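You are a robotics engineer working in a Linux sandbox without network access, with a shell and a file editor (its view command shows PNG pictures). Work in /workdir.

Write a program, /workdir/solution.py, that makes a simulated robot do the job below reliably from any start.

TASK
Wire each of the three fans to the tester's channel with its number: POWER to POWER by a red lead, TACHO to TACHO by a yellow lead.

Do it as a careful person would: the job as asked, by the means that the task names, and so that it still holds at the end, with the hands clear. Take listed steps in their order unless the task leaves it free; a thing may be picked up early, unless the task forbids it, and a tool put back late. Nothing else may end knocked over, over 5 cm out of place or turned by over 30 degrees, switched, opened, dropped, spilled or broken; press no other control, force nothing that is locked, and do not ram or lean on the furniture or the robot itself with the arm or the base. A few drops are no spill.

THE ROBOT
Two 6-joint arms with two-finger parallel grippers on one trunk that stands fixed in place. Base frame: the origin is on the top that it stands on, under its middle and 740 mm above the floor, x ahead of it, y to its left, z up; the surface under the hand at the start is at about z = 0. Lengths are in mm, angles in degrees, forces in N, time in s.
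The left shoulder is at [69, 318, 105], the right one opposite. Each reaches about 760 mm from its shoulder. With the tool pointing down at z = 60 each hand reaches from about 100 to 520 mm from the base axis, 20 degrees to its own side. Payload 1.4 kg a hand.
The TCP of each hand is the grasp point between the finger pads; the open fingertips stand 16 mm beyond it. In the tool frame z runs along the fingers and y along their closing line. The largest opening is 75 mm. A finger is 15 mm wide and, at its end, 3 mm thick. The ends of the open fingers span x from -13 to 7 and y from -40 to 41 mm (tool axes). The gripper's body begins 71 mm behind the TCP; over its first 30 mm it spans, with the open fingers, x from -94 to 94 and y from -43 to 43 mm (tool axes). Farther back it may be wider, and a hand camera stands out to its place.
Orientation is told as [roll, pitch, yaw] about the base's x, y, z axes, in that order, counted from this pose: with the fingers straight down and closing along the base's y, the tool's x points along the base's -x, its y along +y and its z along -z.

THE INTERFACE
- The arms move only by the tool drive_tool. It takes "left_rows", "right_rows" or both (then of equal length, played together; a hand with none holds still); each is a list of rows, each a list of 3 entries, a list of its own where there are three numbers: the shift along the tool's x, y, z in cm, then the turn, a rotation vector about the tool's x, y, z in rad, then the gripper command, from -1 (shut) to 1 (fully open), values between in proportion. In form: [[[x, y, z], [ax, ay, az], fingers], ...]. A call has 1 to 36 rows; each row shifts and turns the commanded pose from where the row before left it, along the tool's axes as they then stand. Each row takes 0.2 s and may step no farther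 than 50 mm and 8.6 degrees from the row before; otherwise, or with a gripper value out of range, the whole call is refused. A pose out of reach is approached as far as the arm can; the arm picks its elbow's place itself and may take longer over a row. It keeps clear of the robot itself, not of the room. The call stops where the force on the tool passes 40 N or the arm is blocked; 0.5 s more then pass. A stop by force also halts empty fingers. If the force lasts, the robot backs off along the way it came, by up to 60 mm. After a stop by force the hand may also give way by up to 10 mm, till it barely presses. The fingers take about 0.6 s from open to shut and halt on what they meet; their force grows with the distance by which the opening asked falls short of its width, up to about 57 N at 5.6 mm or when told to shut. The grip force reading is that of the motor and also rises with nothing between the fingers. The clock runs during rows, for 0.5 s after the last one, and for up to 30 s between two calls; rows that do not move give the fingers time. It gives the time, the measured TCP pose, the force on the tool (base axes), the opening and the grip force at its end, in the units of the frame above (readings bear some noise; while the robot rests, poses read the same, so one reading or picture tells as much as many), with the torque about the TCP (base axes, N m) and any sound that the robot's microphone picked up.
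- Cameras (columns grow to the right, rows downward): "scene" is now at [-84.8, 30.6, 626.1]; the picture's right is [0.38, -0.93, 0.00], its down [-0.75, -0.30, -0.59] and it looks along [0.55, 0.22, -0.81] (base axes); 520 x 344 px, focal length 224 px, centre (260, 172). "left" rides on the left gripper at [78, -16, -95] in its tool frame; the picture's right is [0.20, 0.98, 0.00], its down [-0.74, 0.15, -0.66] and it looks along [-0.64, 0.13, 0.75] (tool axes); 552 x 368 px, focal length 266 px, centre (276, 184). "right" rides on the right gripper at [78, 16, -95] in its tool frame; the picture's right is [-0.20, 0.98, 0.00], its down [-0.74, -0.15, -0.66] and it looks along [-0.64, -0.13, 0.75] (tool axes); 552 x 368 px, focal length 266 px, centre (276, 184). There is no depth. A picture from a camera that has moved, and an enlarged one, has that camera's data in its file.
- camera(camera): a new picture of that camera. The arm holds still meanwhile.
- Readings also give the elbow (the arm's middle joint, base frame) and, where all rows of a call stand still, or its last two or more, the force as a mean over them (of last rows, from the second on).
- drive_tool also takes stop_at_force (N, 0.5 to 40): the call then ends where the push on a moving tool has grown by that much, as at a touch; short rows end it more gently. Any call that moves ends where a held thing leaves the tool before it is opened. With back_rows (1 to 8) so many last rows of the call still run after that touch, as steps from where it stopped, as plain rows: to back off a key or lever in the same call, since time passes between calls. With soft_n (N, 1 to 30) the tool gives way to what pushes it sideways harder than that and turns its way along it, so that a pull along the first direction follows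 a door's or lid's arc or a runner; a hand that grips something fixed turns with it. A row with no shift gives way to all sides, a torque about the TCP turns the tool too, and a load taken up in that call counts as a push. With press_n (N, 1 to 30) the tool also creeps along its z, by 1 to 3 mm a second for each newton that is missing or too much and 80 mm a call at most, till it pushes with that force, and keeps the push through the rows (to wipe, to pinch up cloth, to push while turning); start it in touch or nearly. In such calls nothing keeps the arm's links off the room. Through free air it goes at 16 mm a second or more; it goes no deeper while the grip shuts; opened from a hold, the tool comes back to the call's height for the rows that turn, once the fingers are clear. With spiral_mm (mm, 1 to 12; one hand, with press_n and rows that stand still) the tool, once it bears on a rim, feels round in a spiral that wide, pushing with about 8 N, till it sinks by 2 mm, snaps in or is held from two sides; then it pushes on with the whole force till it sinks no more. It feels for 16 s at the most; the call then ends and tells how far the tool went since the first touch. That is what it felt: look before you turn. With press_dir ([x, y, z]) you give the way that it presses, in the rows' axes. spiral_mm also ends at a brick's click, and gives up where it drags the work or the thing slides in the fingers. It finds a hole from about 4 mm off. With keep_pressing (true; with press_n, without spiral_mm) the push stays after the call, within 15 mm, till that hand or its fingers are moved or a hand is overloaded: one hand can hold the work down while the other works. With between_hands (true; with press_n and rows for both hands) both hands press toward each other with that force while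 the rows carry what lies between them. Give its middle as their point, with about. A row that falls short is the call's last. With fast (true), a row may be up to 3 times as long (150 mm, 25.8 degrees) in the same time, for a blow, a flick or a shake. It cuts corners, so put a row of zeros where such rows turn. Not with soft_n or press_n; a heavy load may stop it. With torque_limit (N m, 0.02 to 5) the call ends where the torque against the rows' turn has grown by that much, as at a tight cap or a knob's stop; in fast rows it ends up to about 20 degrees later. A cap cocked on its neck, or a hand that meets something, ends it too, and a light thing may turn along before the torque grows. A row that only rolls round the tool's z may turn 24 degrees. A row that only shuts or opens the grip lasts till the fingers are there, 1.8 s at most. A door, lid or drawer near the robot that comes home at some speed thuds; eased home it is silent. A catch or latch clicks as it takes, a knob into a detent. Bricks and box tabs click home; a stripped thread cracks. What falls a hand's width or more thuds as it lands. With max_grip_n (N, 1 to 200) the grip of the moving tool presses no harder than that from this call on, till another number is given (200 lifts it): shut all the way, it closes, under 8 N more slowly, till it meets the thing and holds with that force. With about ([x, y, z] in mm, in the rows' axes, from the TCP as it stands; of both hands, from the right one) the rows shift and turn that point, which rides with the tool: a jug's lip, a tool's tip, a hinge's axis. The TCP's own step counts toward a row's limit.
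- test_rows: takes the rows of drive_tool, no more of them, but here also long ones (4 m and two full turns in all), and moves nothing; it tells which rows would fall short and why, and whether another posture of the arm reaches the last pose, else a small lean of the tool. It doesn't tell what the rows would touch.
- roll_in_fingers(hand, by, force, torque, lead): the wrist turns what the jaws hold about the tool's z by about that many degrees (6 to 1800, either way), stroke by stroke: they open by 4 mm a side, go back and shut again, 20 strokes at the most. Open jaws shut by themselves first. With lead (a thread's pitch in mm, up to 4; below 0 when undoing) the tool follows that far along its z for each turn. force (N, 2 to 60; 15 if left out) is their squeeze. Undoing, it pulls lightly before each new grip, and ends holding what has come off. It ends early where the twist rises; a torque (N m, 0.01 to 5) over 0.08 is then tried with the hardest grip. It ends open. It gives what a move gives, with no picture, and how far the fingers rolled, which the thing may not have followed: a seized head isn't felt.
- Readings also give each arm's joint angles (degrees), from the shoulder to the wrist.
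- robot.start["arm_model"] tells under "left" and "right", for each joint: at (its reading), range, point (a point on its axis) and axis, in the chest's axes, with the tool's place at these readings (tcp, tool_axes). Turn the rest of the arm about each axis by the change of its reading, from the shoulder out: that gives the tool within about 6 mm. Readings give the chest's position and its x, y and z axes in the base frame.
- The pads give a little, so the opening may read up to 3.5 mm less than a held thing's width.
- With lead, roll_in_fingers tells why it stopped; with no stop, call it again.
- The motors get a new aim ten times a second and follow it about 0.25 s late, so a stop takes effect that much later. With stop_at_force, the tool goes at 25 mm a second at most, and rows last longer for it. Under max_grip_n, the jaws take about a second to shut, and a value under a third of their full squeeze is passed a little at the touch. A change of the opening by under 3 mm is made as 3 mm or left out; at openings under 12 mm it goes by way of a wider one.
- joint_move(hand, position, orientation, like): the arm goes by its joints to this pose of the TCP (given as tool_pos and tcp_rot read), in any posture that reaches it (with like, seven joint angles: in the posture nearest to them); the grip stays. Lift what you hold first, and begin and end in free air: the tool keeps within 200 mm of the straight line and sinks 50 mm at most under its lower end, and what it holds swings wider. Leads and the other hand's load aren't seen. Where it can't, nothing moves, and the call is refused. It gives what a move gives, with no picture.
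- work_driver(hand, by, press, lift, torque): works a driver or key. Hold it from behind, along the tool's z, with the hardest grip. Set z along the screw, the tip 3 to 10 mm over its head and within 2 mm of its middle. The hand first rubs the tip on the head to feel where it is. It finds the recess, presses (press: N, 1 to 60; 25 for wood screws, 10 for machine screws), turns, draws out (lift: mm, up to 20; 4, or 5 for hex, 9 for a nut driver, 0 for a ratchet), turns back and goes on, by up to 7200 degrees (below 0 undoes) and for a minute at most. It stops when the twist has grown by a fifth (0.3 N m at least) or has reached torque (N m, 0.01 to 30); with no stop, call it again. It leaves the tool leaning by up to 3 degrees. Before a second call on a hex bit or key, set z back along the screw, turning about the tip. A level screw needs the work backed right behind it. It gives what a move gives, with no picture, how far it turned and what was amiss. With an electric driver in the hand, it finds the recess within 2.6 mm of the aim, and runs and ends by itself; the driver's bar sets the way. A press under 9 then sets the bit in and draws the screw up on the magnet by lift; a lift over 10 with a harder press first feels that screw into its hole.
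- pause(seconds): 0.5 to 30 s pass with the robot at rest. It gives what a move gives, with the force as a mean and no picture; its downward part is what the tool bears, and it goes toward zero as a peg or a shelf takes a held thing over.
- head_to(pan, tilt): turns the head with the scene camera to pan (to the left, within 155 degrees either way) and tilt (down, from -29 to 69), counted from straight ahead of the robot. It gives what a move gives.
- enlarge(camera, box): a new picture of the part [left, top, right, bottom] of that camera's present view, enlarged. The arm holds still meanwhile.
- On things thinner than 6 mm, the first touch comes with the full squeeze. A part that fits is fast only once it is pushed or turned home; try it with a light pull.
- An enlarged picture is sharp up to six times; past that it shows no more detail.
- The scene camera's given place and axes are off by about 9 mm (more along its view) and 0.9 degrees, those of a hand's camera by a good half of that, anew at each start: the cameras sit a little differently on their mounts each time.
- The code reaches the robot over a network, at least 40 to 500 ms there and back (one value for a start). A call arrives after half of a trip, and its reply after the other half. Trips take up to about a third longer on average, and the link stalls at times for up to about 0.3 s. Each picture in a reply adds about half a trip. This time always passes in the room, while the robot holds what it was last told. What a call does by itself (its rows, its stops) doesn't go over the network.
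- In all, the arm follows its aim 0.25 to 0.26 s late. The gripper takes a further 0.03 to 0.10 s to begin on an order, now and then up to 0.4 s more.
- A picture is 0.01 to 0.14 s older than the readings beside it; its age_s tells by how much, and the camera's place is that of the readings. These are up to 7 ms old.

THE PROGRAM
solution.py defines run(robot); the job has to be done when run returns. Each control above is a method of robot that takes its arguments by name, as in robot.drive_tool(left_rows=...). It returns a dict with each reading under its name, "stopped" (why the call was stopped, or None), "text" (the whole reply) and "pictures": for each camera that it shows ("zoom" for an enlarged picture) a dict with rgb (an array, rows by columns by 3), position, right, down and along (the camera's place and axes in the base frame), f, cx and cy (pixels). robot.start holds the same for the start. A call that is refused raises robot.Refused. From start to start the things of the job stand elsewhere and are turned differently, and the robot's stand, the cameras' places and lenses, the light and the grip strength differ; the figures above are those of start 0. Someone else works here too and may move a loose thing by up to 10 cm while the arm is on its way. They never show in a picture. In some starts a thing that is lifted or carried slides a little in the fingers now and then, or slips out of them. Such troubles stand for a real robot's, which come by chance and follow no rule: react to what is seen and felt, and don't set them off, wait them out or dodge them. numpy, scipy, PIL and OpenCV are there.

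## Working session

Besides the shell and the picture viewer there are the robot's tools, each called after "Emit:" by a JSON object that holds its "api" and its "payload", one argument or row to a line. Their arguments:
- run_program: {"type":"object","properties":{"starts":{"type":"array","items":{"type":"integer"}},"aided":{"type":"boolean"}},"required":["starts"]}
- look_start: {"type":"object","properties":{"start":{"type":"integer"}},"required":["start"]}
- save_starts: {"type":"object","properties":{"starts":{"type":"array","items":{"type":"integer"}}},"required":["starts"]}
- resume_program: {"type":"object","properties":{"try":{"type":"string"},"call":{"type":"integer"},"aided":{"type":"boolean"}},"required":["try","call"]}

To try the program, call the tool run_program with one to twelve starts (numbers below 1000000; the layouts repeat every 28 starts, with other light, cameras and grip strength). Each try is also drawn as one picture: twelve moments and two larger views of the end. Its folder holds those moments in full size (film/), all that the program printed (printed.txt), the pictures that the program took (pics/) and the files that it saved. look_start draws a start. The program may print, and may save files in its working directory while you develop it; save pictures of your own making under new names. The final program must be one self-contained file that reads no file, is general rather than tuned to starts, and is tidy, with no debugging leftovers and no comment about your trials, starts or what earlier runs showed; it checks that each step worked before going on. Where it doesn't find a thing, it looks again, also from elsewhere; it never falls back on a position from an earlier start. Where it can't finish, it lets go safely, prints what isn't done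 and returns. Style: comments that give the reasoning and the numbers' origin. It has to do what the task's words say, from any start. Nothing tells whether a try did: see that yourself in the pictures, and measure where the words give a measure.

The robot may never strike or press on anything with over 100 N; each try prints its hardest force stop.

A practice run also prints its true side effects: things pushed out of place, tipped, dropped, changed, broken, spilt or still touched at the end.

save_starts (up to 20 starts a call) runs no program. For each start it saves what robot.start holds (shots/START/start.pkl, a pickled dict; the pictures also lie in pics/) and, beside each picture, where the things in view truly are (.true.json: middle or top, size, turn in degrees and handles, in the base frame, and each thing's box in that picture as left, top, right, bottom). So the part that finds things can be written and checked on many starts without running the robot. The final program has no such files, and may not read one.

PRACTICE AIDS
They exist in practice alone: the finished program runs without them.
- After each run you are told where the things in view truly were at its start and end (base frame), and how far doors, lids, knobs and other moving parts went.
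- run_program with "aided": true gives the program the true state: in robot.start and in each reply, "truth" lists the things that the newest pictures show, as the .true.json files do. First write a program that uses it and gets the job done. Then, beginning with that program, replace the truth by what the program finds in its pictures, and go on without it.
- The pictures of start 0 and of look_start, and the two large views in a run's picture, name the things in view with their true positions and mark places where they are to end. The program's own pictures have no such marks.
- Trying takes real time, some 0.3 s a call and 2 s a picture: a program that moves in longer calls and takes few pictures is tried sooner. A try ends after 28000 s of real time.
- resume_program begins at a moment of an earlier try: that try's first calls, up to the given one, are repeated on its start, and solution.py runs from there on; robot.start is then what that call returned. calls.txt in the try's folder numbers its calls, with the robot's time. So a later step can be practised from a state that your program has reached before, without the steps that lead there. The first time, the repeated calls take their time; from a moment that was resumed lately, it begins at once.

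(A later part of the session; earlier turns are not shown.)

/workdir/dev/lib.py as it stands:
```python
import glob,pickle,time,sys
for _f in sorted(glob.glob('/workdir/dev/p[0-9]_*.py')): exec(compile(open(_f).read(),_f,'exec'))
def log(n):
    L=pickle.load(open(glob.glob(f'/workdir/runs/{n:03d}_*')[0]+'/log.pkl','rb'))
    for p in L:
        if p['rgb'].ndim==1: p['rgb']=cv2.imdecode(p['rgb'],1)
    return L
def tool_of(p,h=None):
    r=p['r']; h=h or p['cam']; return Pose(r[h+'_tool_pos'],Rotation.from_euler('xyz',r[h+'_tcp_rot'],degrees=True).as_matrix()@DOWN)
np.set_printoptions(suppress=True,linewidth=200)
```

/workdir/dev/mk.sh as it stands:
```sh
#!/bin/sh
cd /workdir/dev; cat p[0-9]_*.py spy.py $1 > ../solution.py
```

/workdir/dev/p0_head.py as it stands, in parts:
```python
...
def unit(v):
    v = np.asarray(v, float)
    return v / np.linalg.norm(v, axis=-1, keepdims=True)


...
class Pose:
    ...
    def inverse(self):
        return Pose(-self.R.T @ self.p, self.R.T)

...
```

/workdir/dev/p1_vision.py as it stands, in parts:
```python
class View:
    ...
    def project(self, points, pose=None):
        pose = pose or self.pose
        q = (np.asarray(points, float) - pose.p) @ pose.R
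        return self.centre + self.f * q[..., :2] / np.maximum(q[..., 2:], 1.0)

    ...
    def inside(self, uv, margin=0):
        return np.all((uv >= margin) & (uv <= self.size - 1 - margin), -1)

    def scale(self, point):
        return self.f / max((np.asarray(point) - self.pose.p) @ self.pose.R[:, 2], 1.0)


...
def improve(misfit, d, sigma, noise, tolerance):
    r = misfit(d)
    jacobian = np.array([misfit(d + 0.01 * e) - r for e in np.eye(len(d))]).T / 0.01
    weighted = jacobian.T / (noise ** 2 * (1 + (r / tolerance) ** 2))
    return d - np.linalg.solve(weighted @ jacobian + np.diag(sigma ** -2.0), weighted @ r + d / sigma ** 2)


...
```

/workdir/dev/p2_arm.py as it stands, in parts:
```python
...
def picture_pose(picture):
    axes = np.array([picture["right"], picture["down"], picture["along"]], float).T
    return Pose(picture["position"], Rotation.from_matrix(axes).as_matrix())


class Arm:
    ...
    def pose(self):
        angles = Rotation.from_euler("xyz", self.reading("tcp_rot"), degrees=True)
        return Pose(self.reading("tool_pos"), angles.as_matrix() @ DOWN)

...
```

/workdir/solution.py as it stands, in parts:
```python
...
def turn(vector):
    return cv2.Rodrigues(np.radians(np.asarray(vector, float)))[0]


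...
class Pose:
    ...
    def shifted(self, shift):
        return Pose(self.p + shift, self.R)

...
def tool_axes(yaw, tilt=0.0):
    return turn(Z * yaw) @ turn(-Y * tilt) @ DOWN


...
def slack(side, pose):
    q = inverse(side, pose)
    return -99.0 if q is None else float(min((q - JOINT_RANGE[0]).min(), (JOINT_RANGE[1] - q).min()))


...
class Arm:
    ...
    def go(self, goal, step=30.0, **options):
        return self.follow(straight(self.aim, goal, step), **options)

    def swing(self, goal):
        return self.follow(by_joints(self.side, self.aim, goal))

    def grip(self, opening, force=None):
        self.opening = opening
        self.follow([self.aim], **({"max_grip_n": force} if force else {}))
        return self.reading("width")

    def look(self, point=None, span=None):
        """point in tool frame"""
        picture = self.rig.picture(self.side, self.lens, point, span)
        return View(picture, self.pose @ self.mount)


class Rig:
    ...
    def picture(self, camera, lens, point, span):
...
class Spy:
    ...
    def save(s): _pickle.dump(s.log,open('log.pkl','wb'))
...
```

View /workdir/view/a.png

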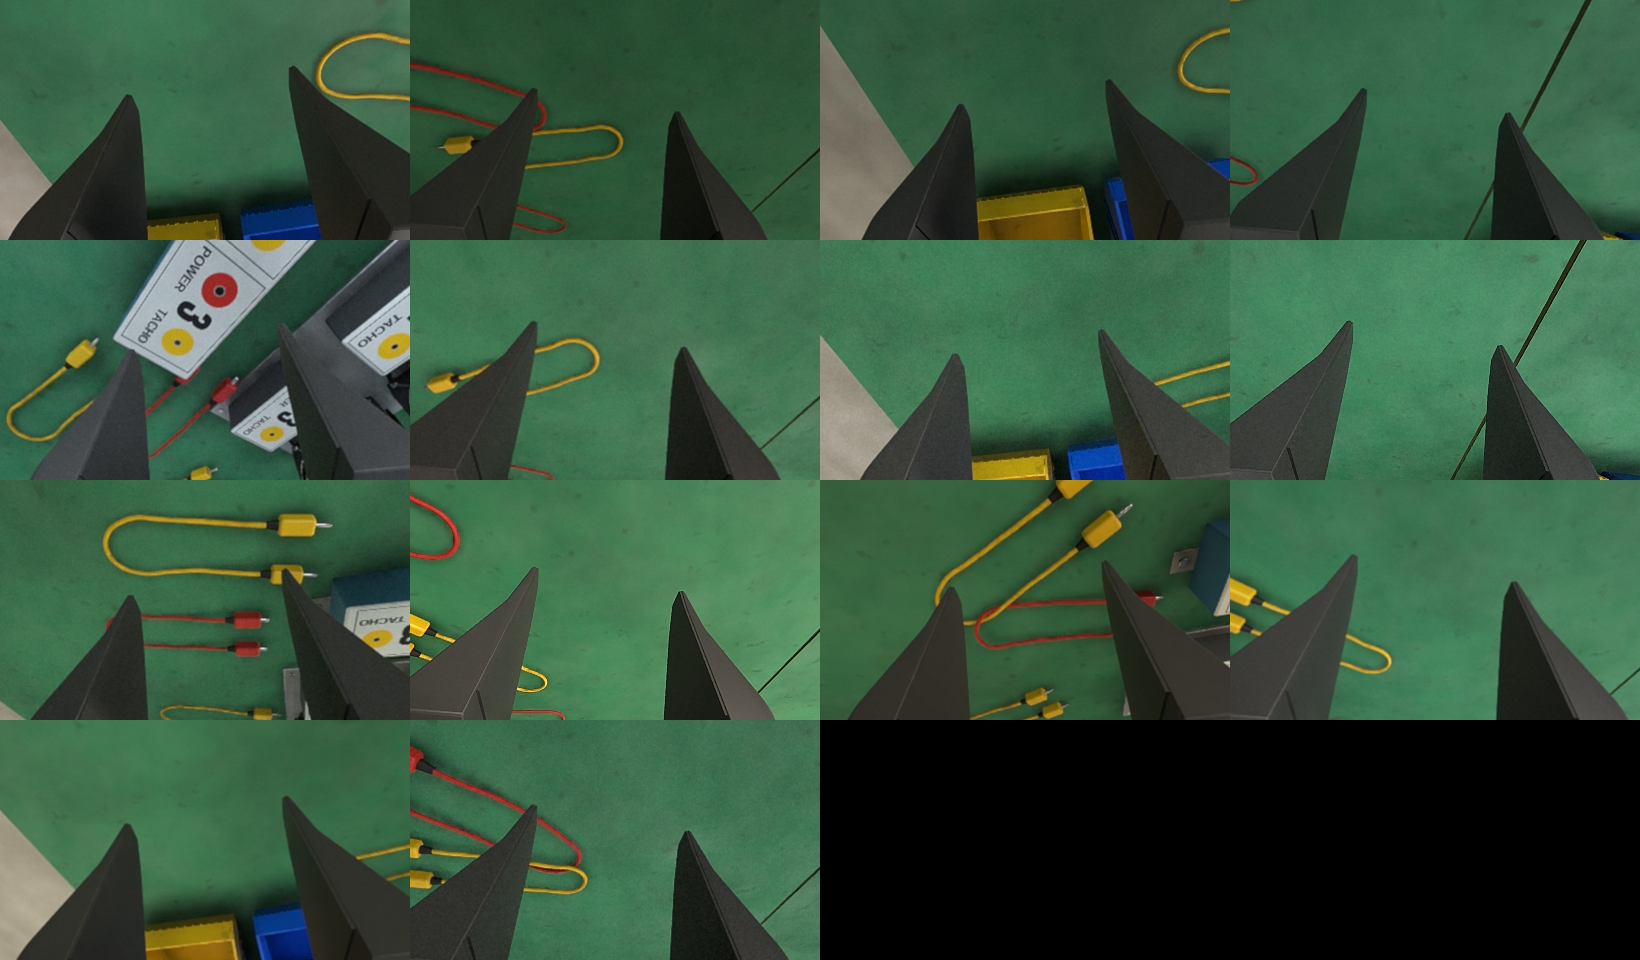

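```bash
cd /workdir/dev; cat >> p1_vision.py <<'E'


def mount_error(view, opening):
    """view.pose in the tool frame; the shift of the camera that puts the two fingertips where they are seen"""
    px = view.scale(FINGERTIP)
    colour = cv2.GaussianBlur(view.rgb, (0, 0), 0.3 * px)
    grey = np.ptp(colour, axis=2) < 0.25 * colour.max(2) + 5
    dark = view.light < 0.5 * np.median(view.light[view.mask["green"]]) + 45 if view.mask["green"].any() else False
    kernel = cv2.getStructuringElement(cv2.MORPH_ELLIPSE, (int(1.6 * px) | 1,) * 2)
    _, labels = cv2.connectedComponents(cv2.morphologyEx((grey & dark).astype(np.uint8), cv2.MORPH_OPEN, kernel))
    tips = FINGERTIP + np.outer([-1, 1], Y) * (opening / 2 + 1.5)
    seen = []
    for tip in tips:
        expected, root = view.project(tip), view.project(tip + [0, np.sign(tip[1]) * 3, -35]).astype(int)
        if not view.inside(root) or labels[root[1], root[0]] == 0:
            return None
        points = np.argwhere(labels == labels[root[1], root[0]])[:, ::-1]
        points = points[np.linalg.norm(points - expected, axis=1) < 25 * px]
        if len(points) == 0:
            return None
        ahead = points @ unit(expected - root)
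        seen.append(points[ahead > ahead.max() - 1.0 * px].mean(0))
    misfit = lambda d: (view.project(tips - d) - seen).ravel() / px
    d = np.zeros(3)
    for _ in range(4):
        d = improve(misfit, d, np.full(3, 10.0), 0.3, 100)
    return d if np.abs(misfit(d)).max() < 1.0 and np.abs(d).max() < 14 else None
E
sed -i 's/^PIN = .*/&\nFINGERTIP = np.array([4.0, 0.0, 15.5])/' p0_head.py
cat > t6.py <<'E'
exec(open('lib.py').read())
D={'left':[],'right':[]}
for i in range(28):
    d=pickle.load(open(f'../shots/{i}/start.pkl','rb')); o=[]
    for h in D:
        p=d['pictures'][h]; T=tool_of({'r':d},h); v=View(p,T.inverse()@picture_pose(p)); e=mount_error(v,d[h+'_width'])
        o.append(None if e is None else e.round(1))
        if e is not None: D[h].append(e)
    print(i,*o,v.pose.p.round(1),round(v.f))
for h in D: print(h,np.mean(D[h],0).round(1),np.std(D[h],0).round(1))
E
python t6.py
```

```text
0 [2.6 3.4 0.1] [-7.3 -3.3  5.1] [ 77.8  16.3 -96.4] 266
1 [-5.4 -2.6 -6.9] [-6.6  1.8 -0.1] [ 77.7  16.1 -96.3] 266
2 None [ 0.2 -1.1  6.5] [ 77.9  16.  -96. ] 266
3 [ 8.2  0.7 -6.7] [-2.9  5.1  7.7] [ 78.   16.2 -96.1] 266
4 None [ 5.  -3.5 -4. ] [ 77.9  16.2 -96.2] 266
5 [ 1.3  0.4 -4.4] [ 2.5  1.1 -6.5] [ 77.8  16.2 -96.2] 266
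6 None None [ 78.   16.3 -96.4] 266
7 [-6.  -1.2 -0. ] [ 1.8 -3.  -0.5] [ 77.9  16.2 -96.3] 266
8 [-1.3 -4.6  0.9] [ 5.1  1.3 -0.8] [ 77.7  16.4 -96.5] 266
9 [-1.4 -3.5  4.7] None [ 77.9  16.  -95.8] 266
10 [ 3.9  1.8 -2. ] [-0.4 -2.8 -3.3] [ 77.9  16.1 -96.5] 266
11 [-1.8 -5.3  2.8] [-0.8  0.8  1.5] [ 77.9  16.1 -96.4] 266
12 [-3.6  1.8  6.4] None [ 78.1  16.  -95.8] 266
13 None [ 5.3  2.1 -9.8] [ 77.6  16.1 -96.2] 266
14 [ 4.8  3.9 -2. ] [ 3.  -1.2 -6.8] [ 77.7  16.1 -96.5] 266
15 [ 5.  -1.  -2.1] [-1.   2.7 -1. ] [ 77.7  16.2 -96.2] 266
16 [ 5.4 -0.7 -3.2] [4.8 0.4 5.7] [ 77.7  16.2 -96.3] 266
17 [ 7.   0.1 -2.4] [ 0.4 -5.3 -0.3] [ 77.8  16.1 -96. ] 266
18 None [ 3.5  5.6 -5.2] [ 78.3  15.9 -96.5] 266
19 [-5.6 -4.8  2.8] [-1.9  2.   1.8] [ 77.7  15.9 -96. ] 266
20 [-1.1 -0.6  6.6] [ 1.2 -0.5  2.1] [ 77.9  16.  -96. ] 266
21 None [ 3.8 -2.5 -4.4] [ 78.1  16.3 -96.7] 266
22 [-3.8  0.7  3.7] None [ 77.6  16.2 -95.9] 266
23 [-4.8 -0.3  5.4] None [ 78.3  16.3 -96.2] 266
24 None [-2.5 -0.9  4.5] [ 78.4  16.3 -96.5] 266
25 None [-1.2  0.6  0.3] [ 77.9  16.5 -95.9] 266
26 [3.6 1.1 2. ] [ 0.3 -1.   3.9] [ 77.7  15.9 -95.8] 266
27 [ 1.9 -1.8 -7. ] [-2.4 -0.7 -3.1] [ 77.8  16.1 -96. ] 266
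left [ 0.4 -0.6 -0.1] [4.4 2.5 4.2]
right [ 0.4 -0.1 -0.3] [3.4 2.6 4.5]
```

```bash
cd /workdir/dev; python - <<'E'
exec(open('lib.py').read())
T=[]
for i,h in ((2,'left'),(4,'left'),(6,'left'),(6,'right'),(9,'right'),(12,'right'),(13,'left'),(18,'left'),(21,'left'),(22,'right'),(23,'right'),(24,'left')):
    d=pickle.load(open(f'../shots/{i}/start.pkl','rb')); p=d['pictures'][h]; view=View(p,tool_of({'r':d},h).inverse()@picture_pose(p))
    colour = cv2.GaussianBlur(view.rgb, (0, 0), 0.6)
    grey = np.ptp(colour, axis=2) < 0.25 * colour.max(2) + 5
    dark = view.light < 0.5 * np.median(view.light[view.mask["green"]]) + 45
    im=p['rgb'].copy(); im[grey&dark]=(im[grey&dark]*.5+[100,0,100])
    for s in (-1,1):
        tip=FINGERTIP+Y*s*39
        for q in (tip,tip+[0,3*s,-35]): cv2.circle(im,tuple(view.project(q).astype(int)),2,(255,255,255),-1)
    T.append(im[60:300,70:480])
cv2.imwrite('../view/a.png',np.vstack([np.hstack(T[i:i+4]) for i in range(0,12,4)])[...,::-1])
E
```

```text
(no output)
```

View /workdir/view/a.png

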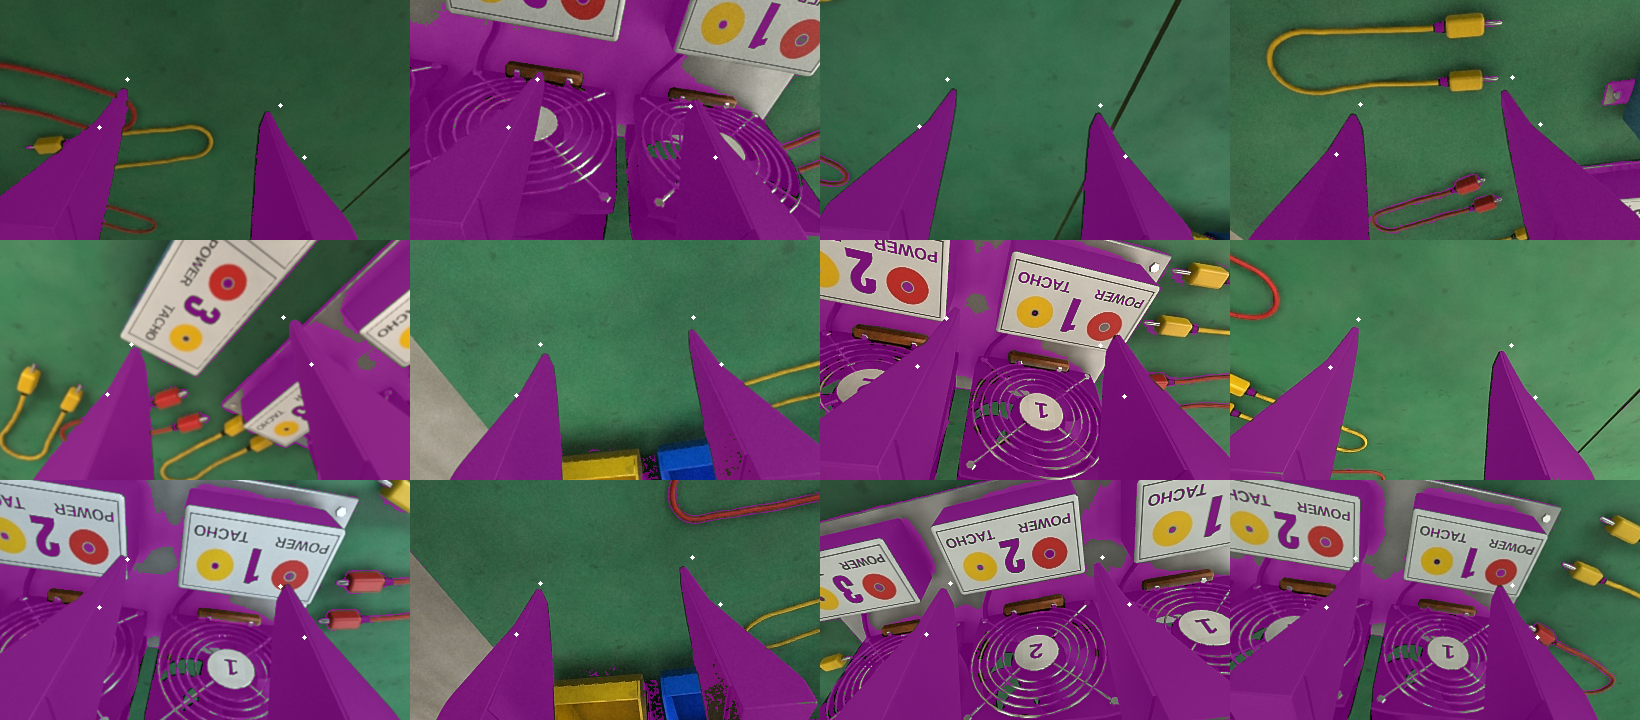

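```bash
cd /workdir/dev; sed -i 's/view.project(tip + \[0, np.sign(tip\[1\]) \* 3, -35\]).astype(int)/view.project(tip + [-8, 0, -55]).astype(int)/' p1_vision.py; python t6.py | grep -c None; python t6.py | tail -2
cat > e9.py <<'E'
def run(robot):
    spy=Spy(robot); rig=Rig(spy); L,R=rig.arms['left'],rig.arms['right']
    L.opening=0
    try:
        p=spy.camera(camera='scene')['pictures']['scene']; lens=View(p,picture_pose(p))
        L.grip(26); rig.picture('scene',lens,[300,150,80],450)
        L.go(L.aim.shifted([-25,0,15]),step=8); rig.picture('scene',lens,[300,150,80],450)
        L.go(L.aim.shifted([-30,0,60]),step=8); rig.picture('scene',lens,[300,150,80],450)
        R.look()
        R.swing(Pose([300,-250,150],tool_axes(60,35)))
        for yaw,w in ((-65,26),(25,26),(25,0)):
            L.opening=w
            L.swing(Pose([260,60,280],tool_axes(yaw,0) if 0 else rot_to(yaw)))
            rig.picture('scene',lens,L.pose([0,0,-70]),420); print(slack('left',L.aim))
    finally: spy.save()
def rot_to(roll):
    z=unit([0.35,-0.93,-0.1]); y=unit(np.array([260,60,280])-[-85,30,626]); y=unit(y-z*(y@z))
    M=np.array([np.cross(y,z),y,z]).T
    if M[2,0]<0: M=M@turn(Z*180)
    return M@turn(Z*(0 if roll<0 else 90))
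E
./mk.sh e9.py; python - <<'E'
exec(open('/workdir/solution.py').read())
for r in (-1,1): print(inverse('left',Pose([260,60,280],rot_to(r))))
E
```

```text
9
left [ 1.  -0.4  0.1] [5.  2.5 4.2]
right [0.5 0.1 0.3] [3.9 2.9 4.5]
[-39.90976225 -49.38789983 153.73570782  -7.7543451   29.30414341
 138.11392688]
[ -22.78786726  -36.81148056  149.69991969  -14.55744467   46.28507331
 -129.08224469]
```

```bash
cd /workdir/dev; sed -i 's/if M\[2,0\]<0: M=M@turn(Z\*180)/if M[2,0]>0: M=M@turn(Z*180)/' e9.py; ./mk.sh e9.py; python - <<'E'
exec(open('/workdir/solution.py').read())
for r in (-1,1): print(inverse('left',Pose([260,60,280],rot_to(r))))
E
```

```text
[-24.13579635 -36.26892489 135.44378944  -1.04109649  44.95103076
 -39.3581853 ]
[-41.02973008 -46.11958067 138.88726491   3.75560471  28.19150397
  47.96802855]
```

Emit:
{"api": "resume_program", "payload": {
  "try": "011_start0",
  "call": 84,
  "aided": true
}}

```text
start 0: the program ran to its end; ended at 107 s after 17 calls; force stops 0; side effects: none; picture: runs/013_start0/film.png
truly, at the start (base frame, mm): red test lead middle [261.0, 489.0, 3.0]; red plug middle [183.0, 420.0, 7.0], turned -115.0 degrees; red plug middle [223.0, 393.0, 7.0], turned -114.0 degrees; red test lead middle [355.0, -164.0, 3.0]; red plug middle [345.0, -62.0, 7.0], turned -94.0 degrees; red plug middle [393.0, -68.0, 7.0], turned -81.0 degrees; red test lead middle [441.0, 520.0, 4.0]; red plug middle [475.0, 422.0, 7.0], turned -154.0 degrees; red plug middle [517.0, 450.0, 7.0], turned -96.0 degrees; yellow test lead middle [178.0, -107.0, 3.0]; yellow plug middle [184.0, -2.0, 7.0], turned -105.0 degrees; yellow plug middle [230.0, -16.0, 7.0], turned -113.0 degrees; yellow test lead middle [424.0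, 562.0, 4.0]; yellow plug middle [364.0, 476.0, 7.0], turned -108.0 degrees; yellow plug middle [412.0, 455.0, 7.0], turned -38.0 degrees; yellow test lead middle [468.0, -138.0, 3.0]
truly, at the end (base frame, mm): red test lead middle [261.0, 489.0, 3.0]; red plug middle [183.0, 420.0, 7.0], turned -115.0 degrees; red plug middle [223.0, 393.0, 7.0], turned -114.0 degrees; red test lead middle [355.0, -164.0, 3.0]; red plug middle [345.0, -62.0, 7.0], turned -87.0 degrees; red plug middle [393.0, -68.0, 7.0], turned -81.0 degrees; red test lead middle [441.0, 520.0, 4.0]; yellow test lead middle [339.0, 104.0, 73.0]; yellow plug middle [260.0, 16.0, 12.0], turned 108.0 degrees; yellow plug middle [277.0, 169.0, 57.0], turned 0.0 degrees; yellow test lead middle [424.0, 562.0, 4.0]; yellow plug middle [364.0, 476.0, 7.0], turned -108.0 degrees; yellow plug middle [412.0, 455.0, 7.0], turned -38.0 degrees; yellow test lead middle [468.0, -138.0, 3.0]; yellow plug middle [477.0, -33.0, 7.0], turned 72.0 degrees; yellow plug middle [523.0, -48.0, 7.0], turned -115.0 degrees
  [4] drive l t90.4 [270.2, 169.8, 76.2] [1.1, -26.0, 0.3] F[0.7, -0.5, 0.7] w25.9 g0.1   ['left_mean force=[0.29, -0.92, 0.73]']
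  [6] drive l t92.2 [245.3, 170.1, 88.8] [1.1, -25.7, 0.2] F[0.6, 1.0, -1.2] w25.9 g0.0   
  [8] drive l t95.0 [215.5, 170.1, 148.7] [1.2, -25.7, 0.2] F[1.5, 0.4, -1.3] w25.9 g0.1   
  [11] drive r t97.8 [300.9, -250.6, 149.8] [-0.5, -35.0, 60.4] F[-0.6, 1.5, -1.1] w74.9 g0.1   
  [12] drive l t101.3 [261.2, 60.3, 279.2] [-81.8, -44.2, 14.9] F[-0.2, -1.8, 3.8] w25.9 g0.1   
39.55621056334394
  [14] drive l t105.1 [261.8, 60.0, 280.3] [81.9, -45.0, -153.8] F[0.2, 0.8, 1.0] w25.9 g0.1   
36.11273509053285
  [16] drive l t106.7 [261.6, 60.6, 280.8] [82.0, -44.9, -153.4] F[1.0, 0.3, 1.1] w0.0 g43.7   ['left_mean force=[1.43, 0.29, 1.06]']
36.11273509053285
```

```bash
cd /workdir/dev; cat > t7.py <<'E'
exec(open('lib.py').read())
L=log(13); T=[]
for p in L[3:7]: T.append(cv2.resize(p['rgb'],(828,552),interpolation=cv2.INTER_CUBIC))
for k,p in enumerate(L[7:9]):
    v=View(p,picture_pose(p)); H=tool_of(p,'left'); im=cv2.resize(p['rgb'],(828,552),interpolation=cv2.INTER_CUBIC); s=828/p['rgb'].shape[1]
    for a in range(-100,121,20):
        for z in range(-200,21,20):
            u=v.project(H([a,0,z] if k==0 else [0,a,z]))*s; cv2.circle(im,tuple(u.astype(int)),3 if a==0 or z==0 else 1,(255,0,255) if a<=0 else (0,255,255),-1)
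    T.append(im)
cv2.imwrite('../view/a.png',np.vstack([np.hstack(T[i:i+2]) for i in range(0,6,2)])[...,::-1])
E
python t7.py
```

```text
(no output)
```

View /workdir/view/a.png

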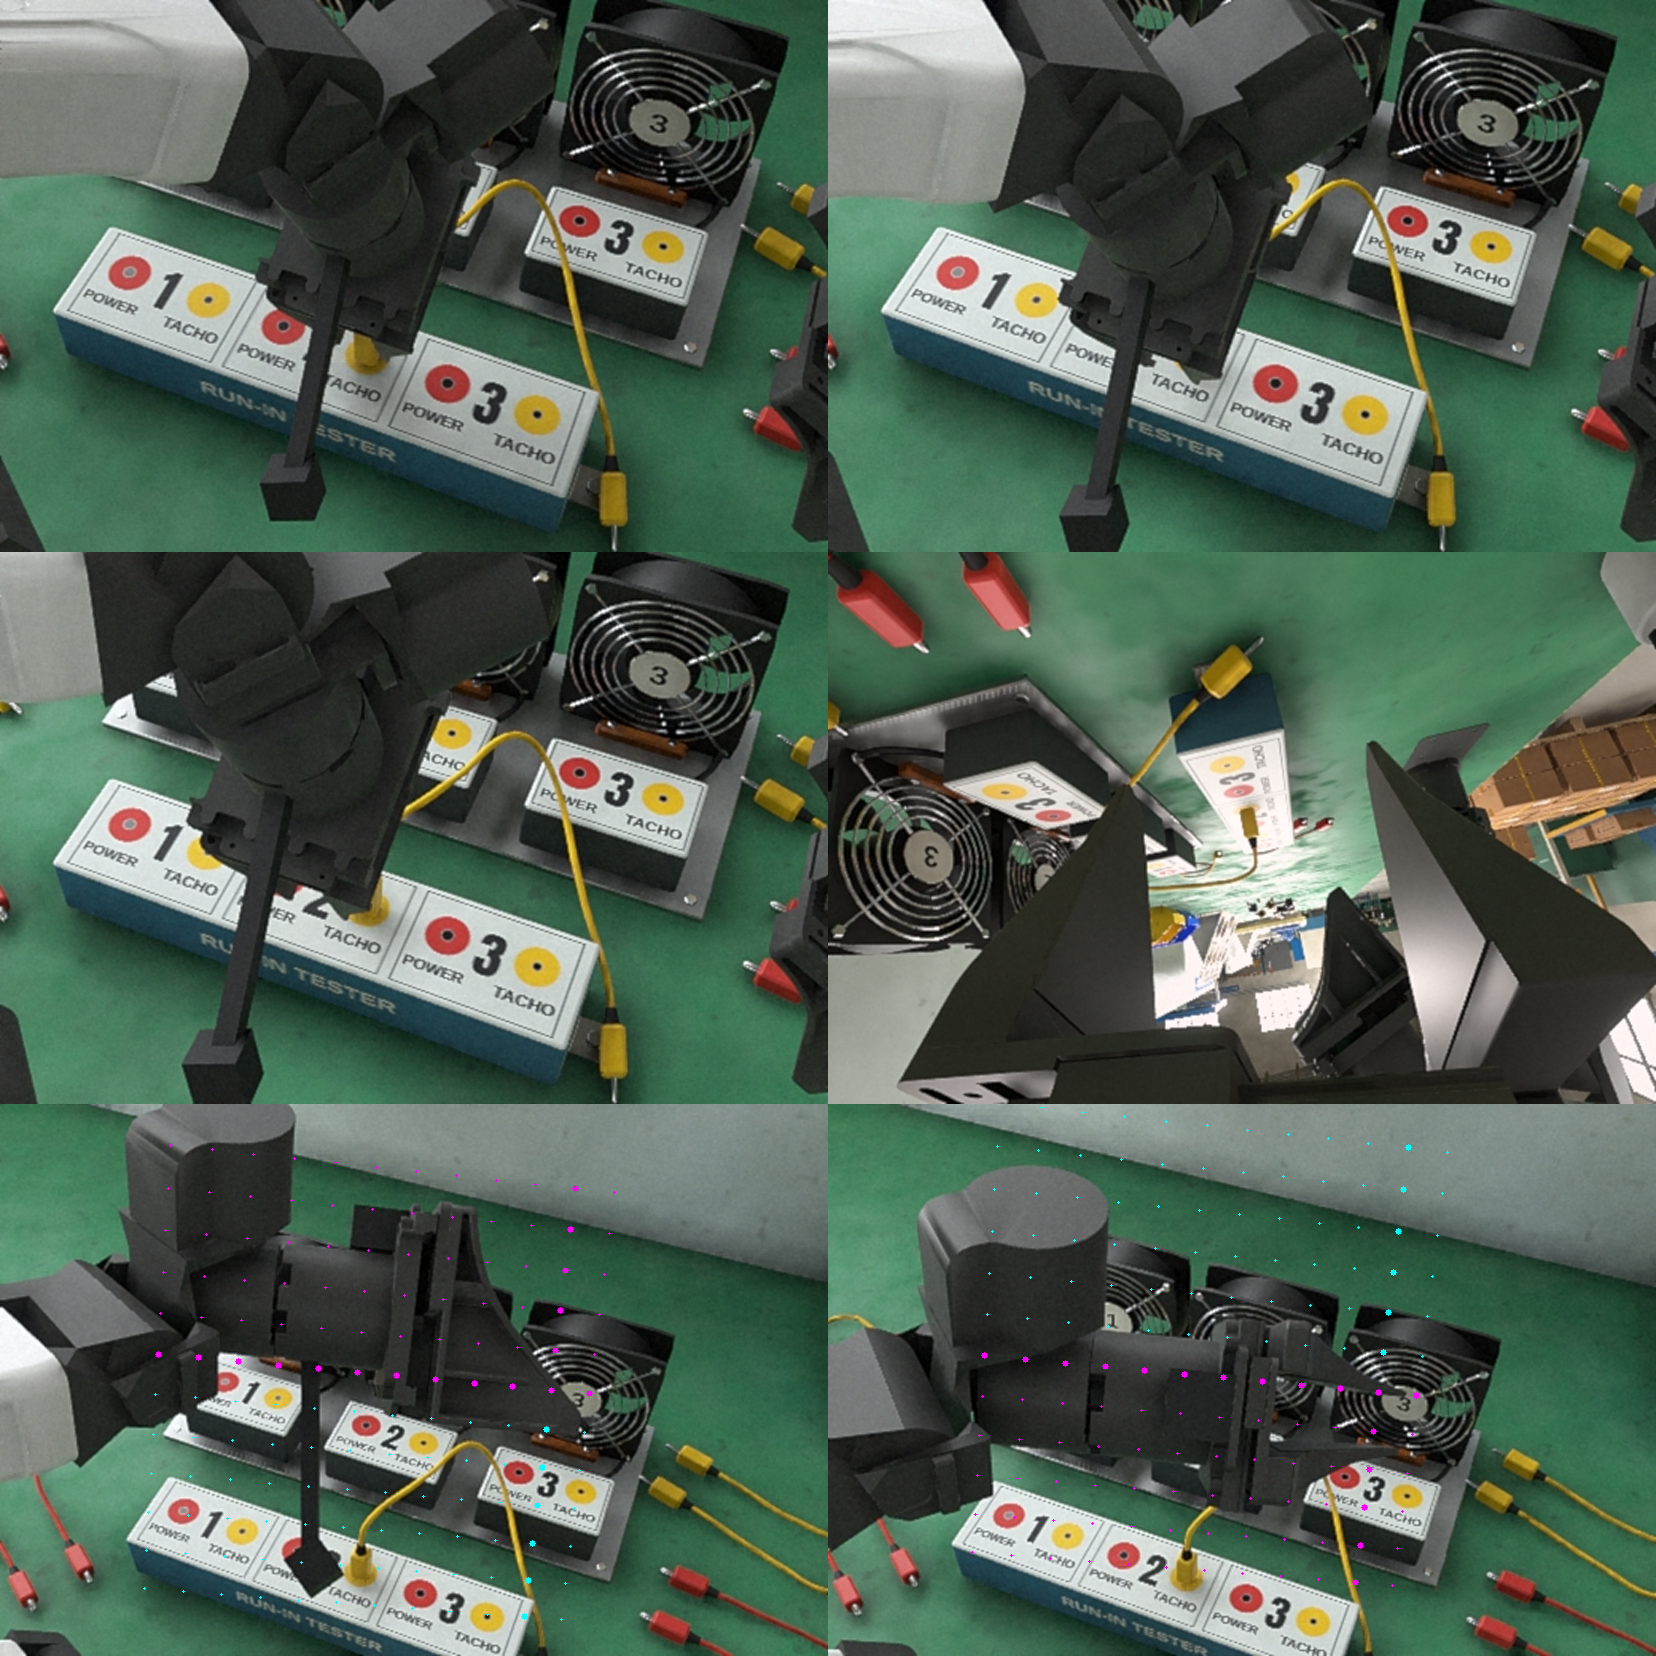

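```bash
cd /workdir; python - <<'E'
import pickle,cv2,numpy as np
S=pickle.load(open('dev/stations.pkl','rb'))
print([(i,tuple(np.round(s).astype(int).tolist())) for i,s in enumerate(S)])
T=[]
for i in (1,2,3,4,5,6,7,8,9,10,11,12):
    d=pickle.load(open(f'shots/{i}/start.pkl','rb')); im=d['pictures']['scene']['rgb'].copy(); cv2.putText(im,str(i),(5,20),0,.7,(255,255,0),2); T.append(im)
cv2.imwrite('view/a.png',np.vstack([np.hstack(T[i:i+3]) for i in range(0,12,3)])[...,::-1])
E
```

```text
[(0, (262, 190, 0)), (1, (278, 204, -1)), (2, (266, 204, 0)), (3, (290, -298, 0)), (4, (230, 244, 0)), (5, (236, -284, -1)), (6, (278, -292, 0)), (7, (270, -298, 0)), (8, (342, -234, 45)), (9, (334, -242, 45)), (10, (260, 178, 2)), (11, (280, 190, -1)), (12, (278, 190, 0)), (13, (268, 214, 0)), (14, (268, -316, 0)), (15, (332, -222, 45)), (16, (284, -320, 0)), (17, (342, -228, 45)), (18, (292, 204, 0)), (19, (332, -226, 46)), (20, (284, -320, 1)), (21, (278, 192, -1)), (22, (278, 192, 1)), (23, (290, -304, 0)), (24, (284, 198, -1)), (25, (284, 200, 0)), (26, (286, 190, 0)), (27, (268, 190, 0))]
```

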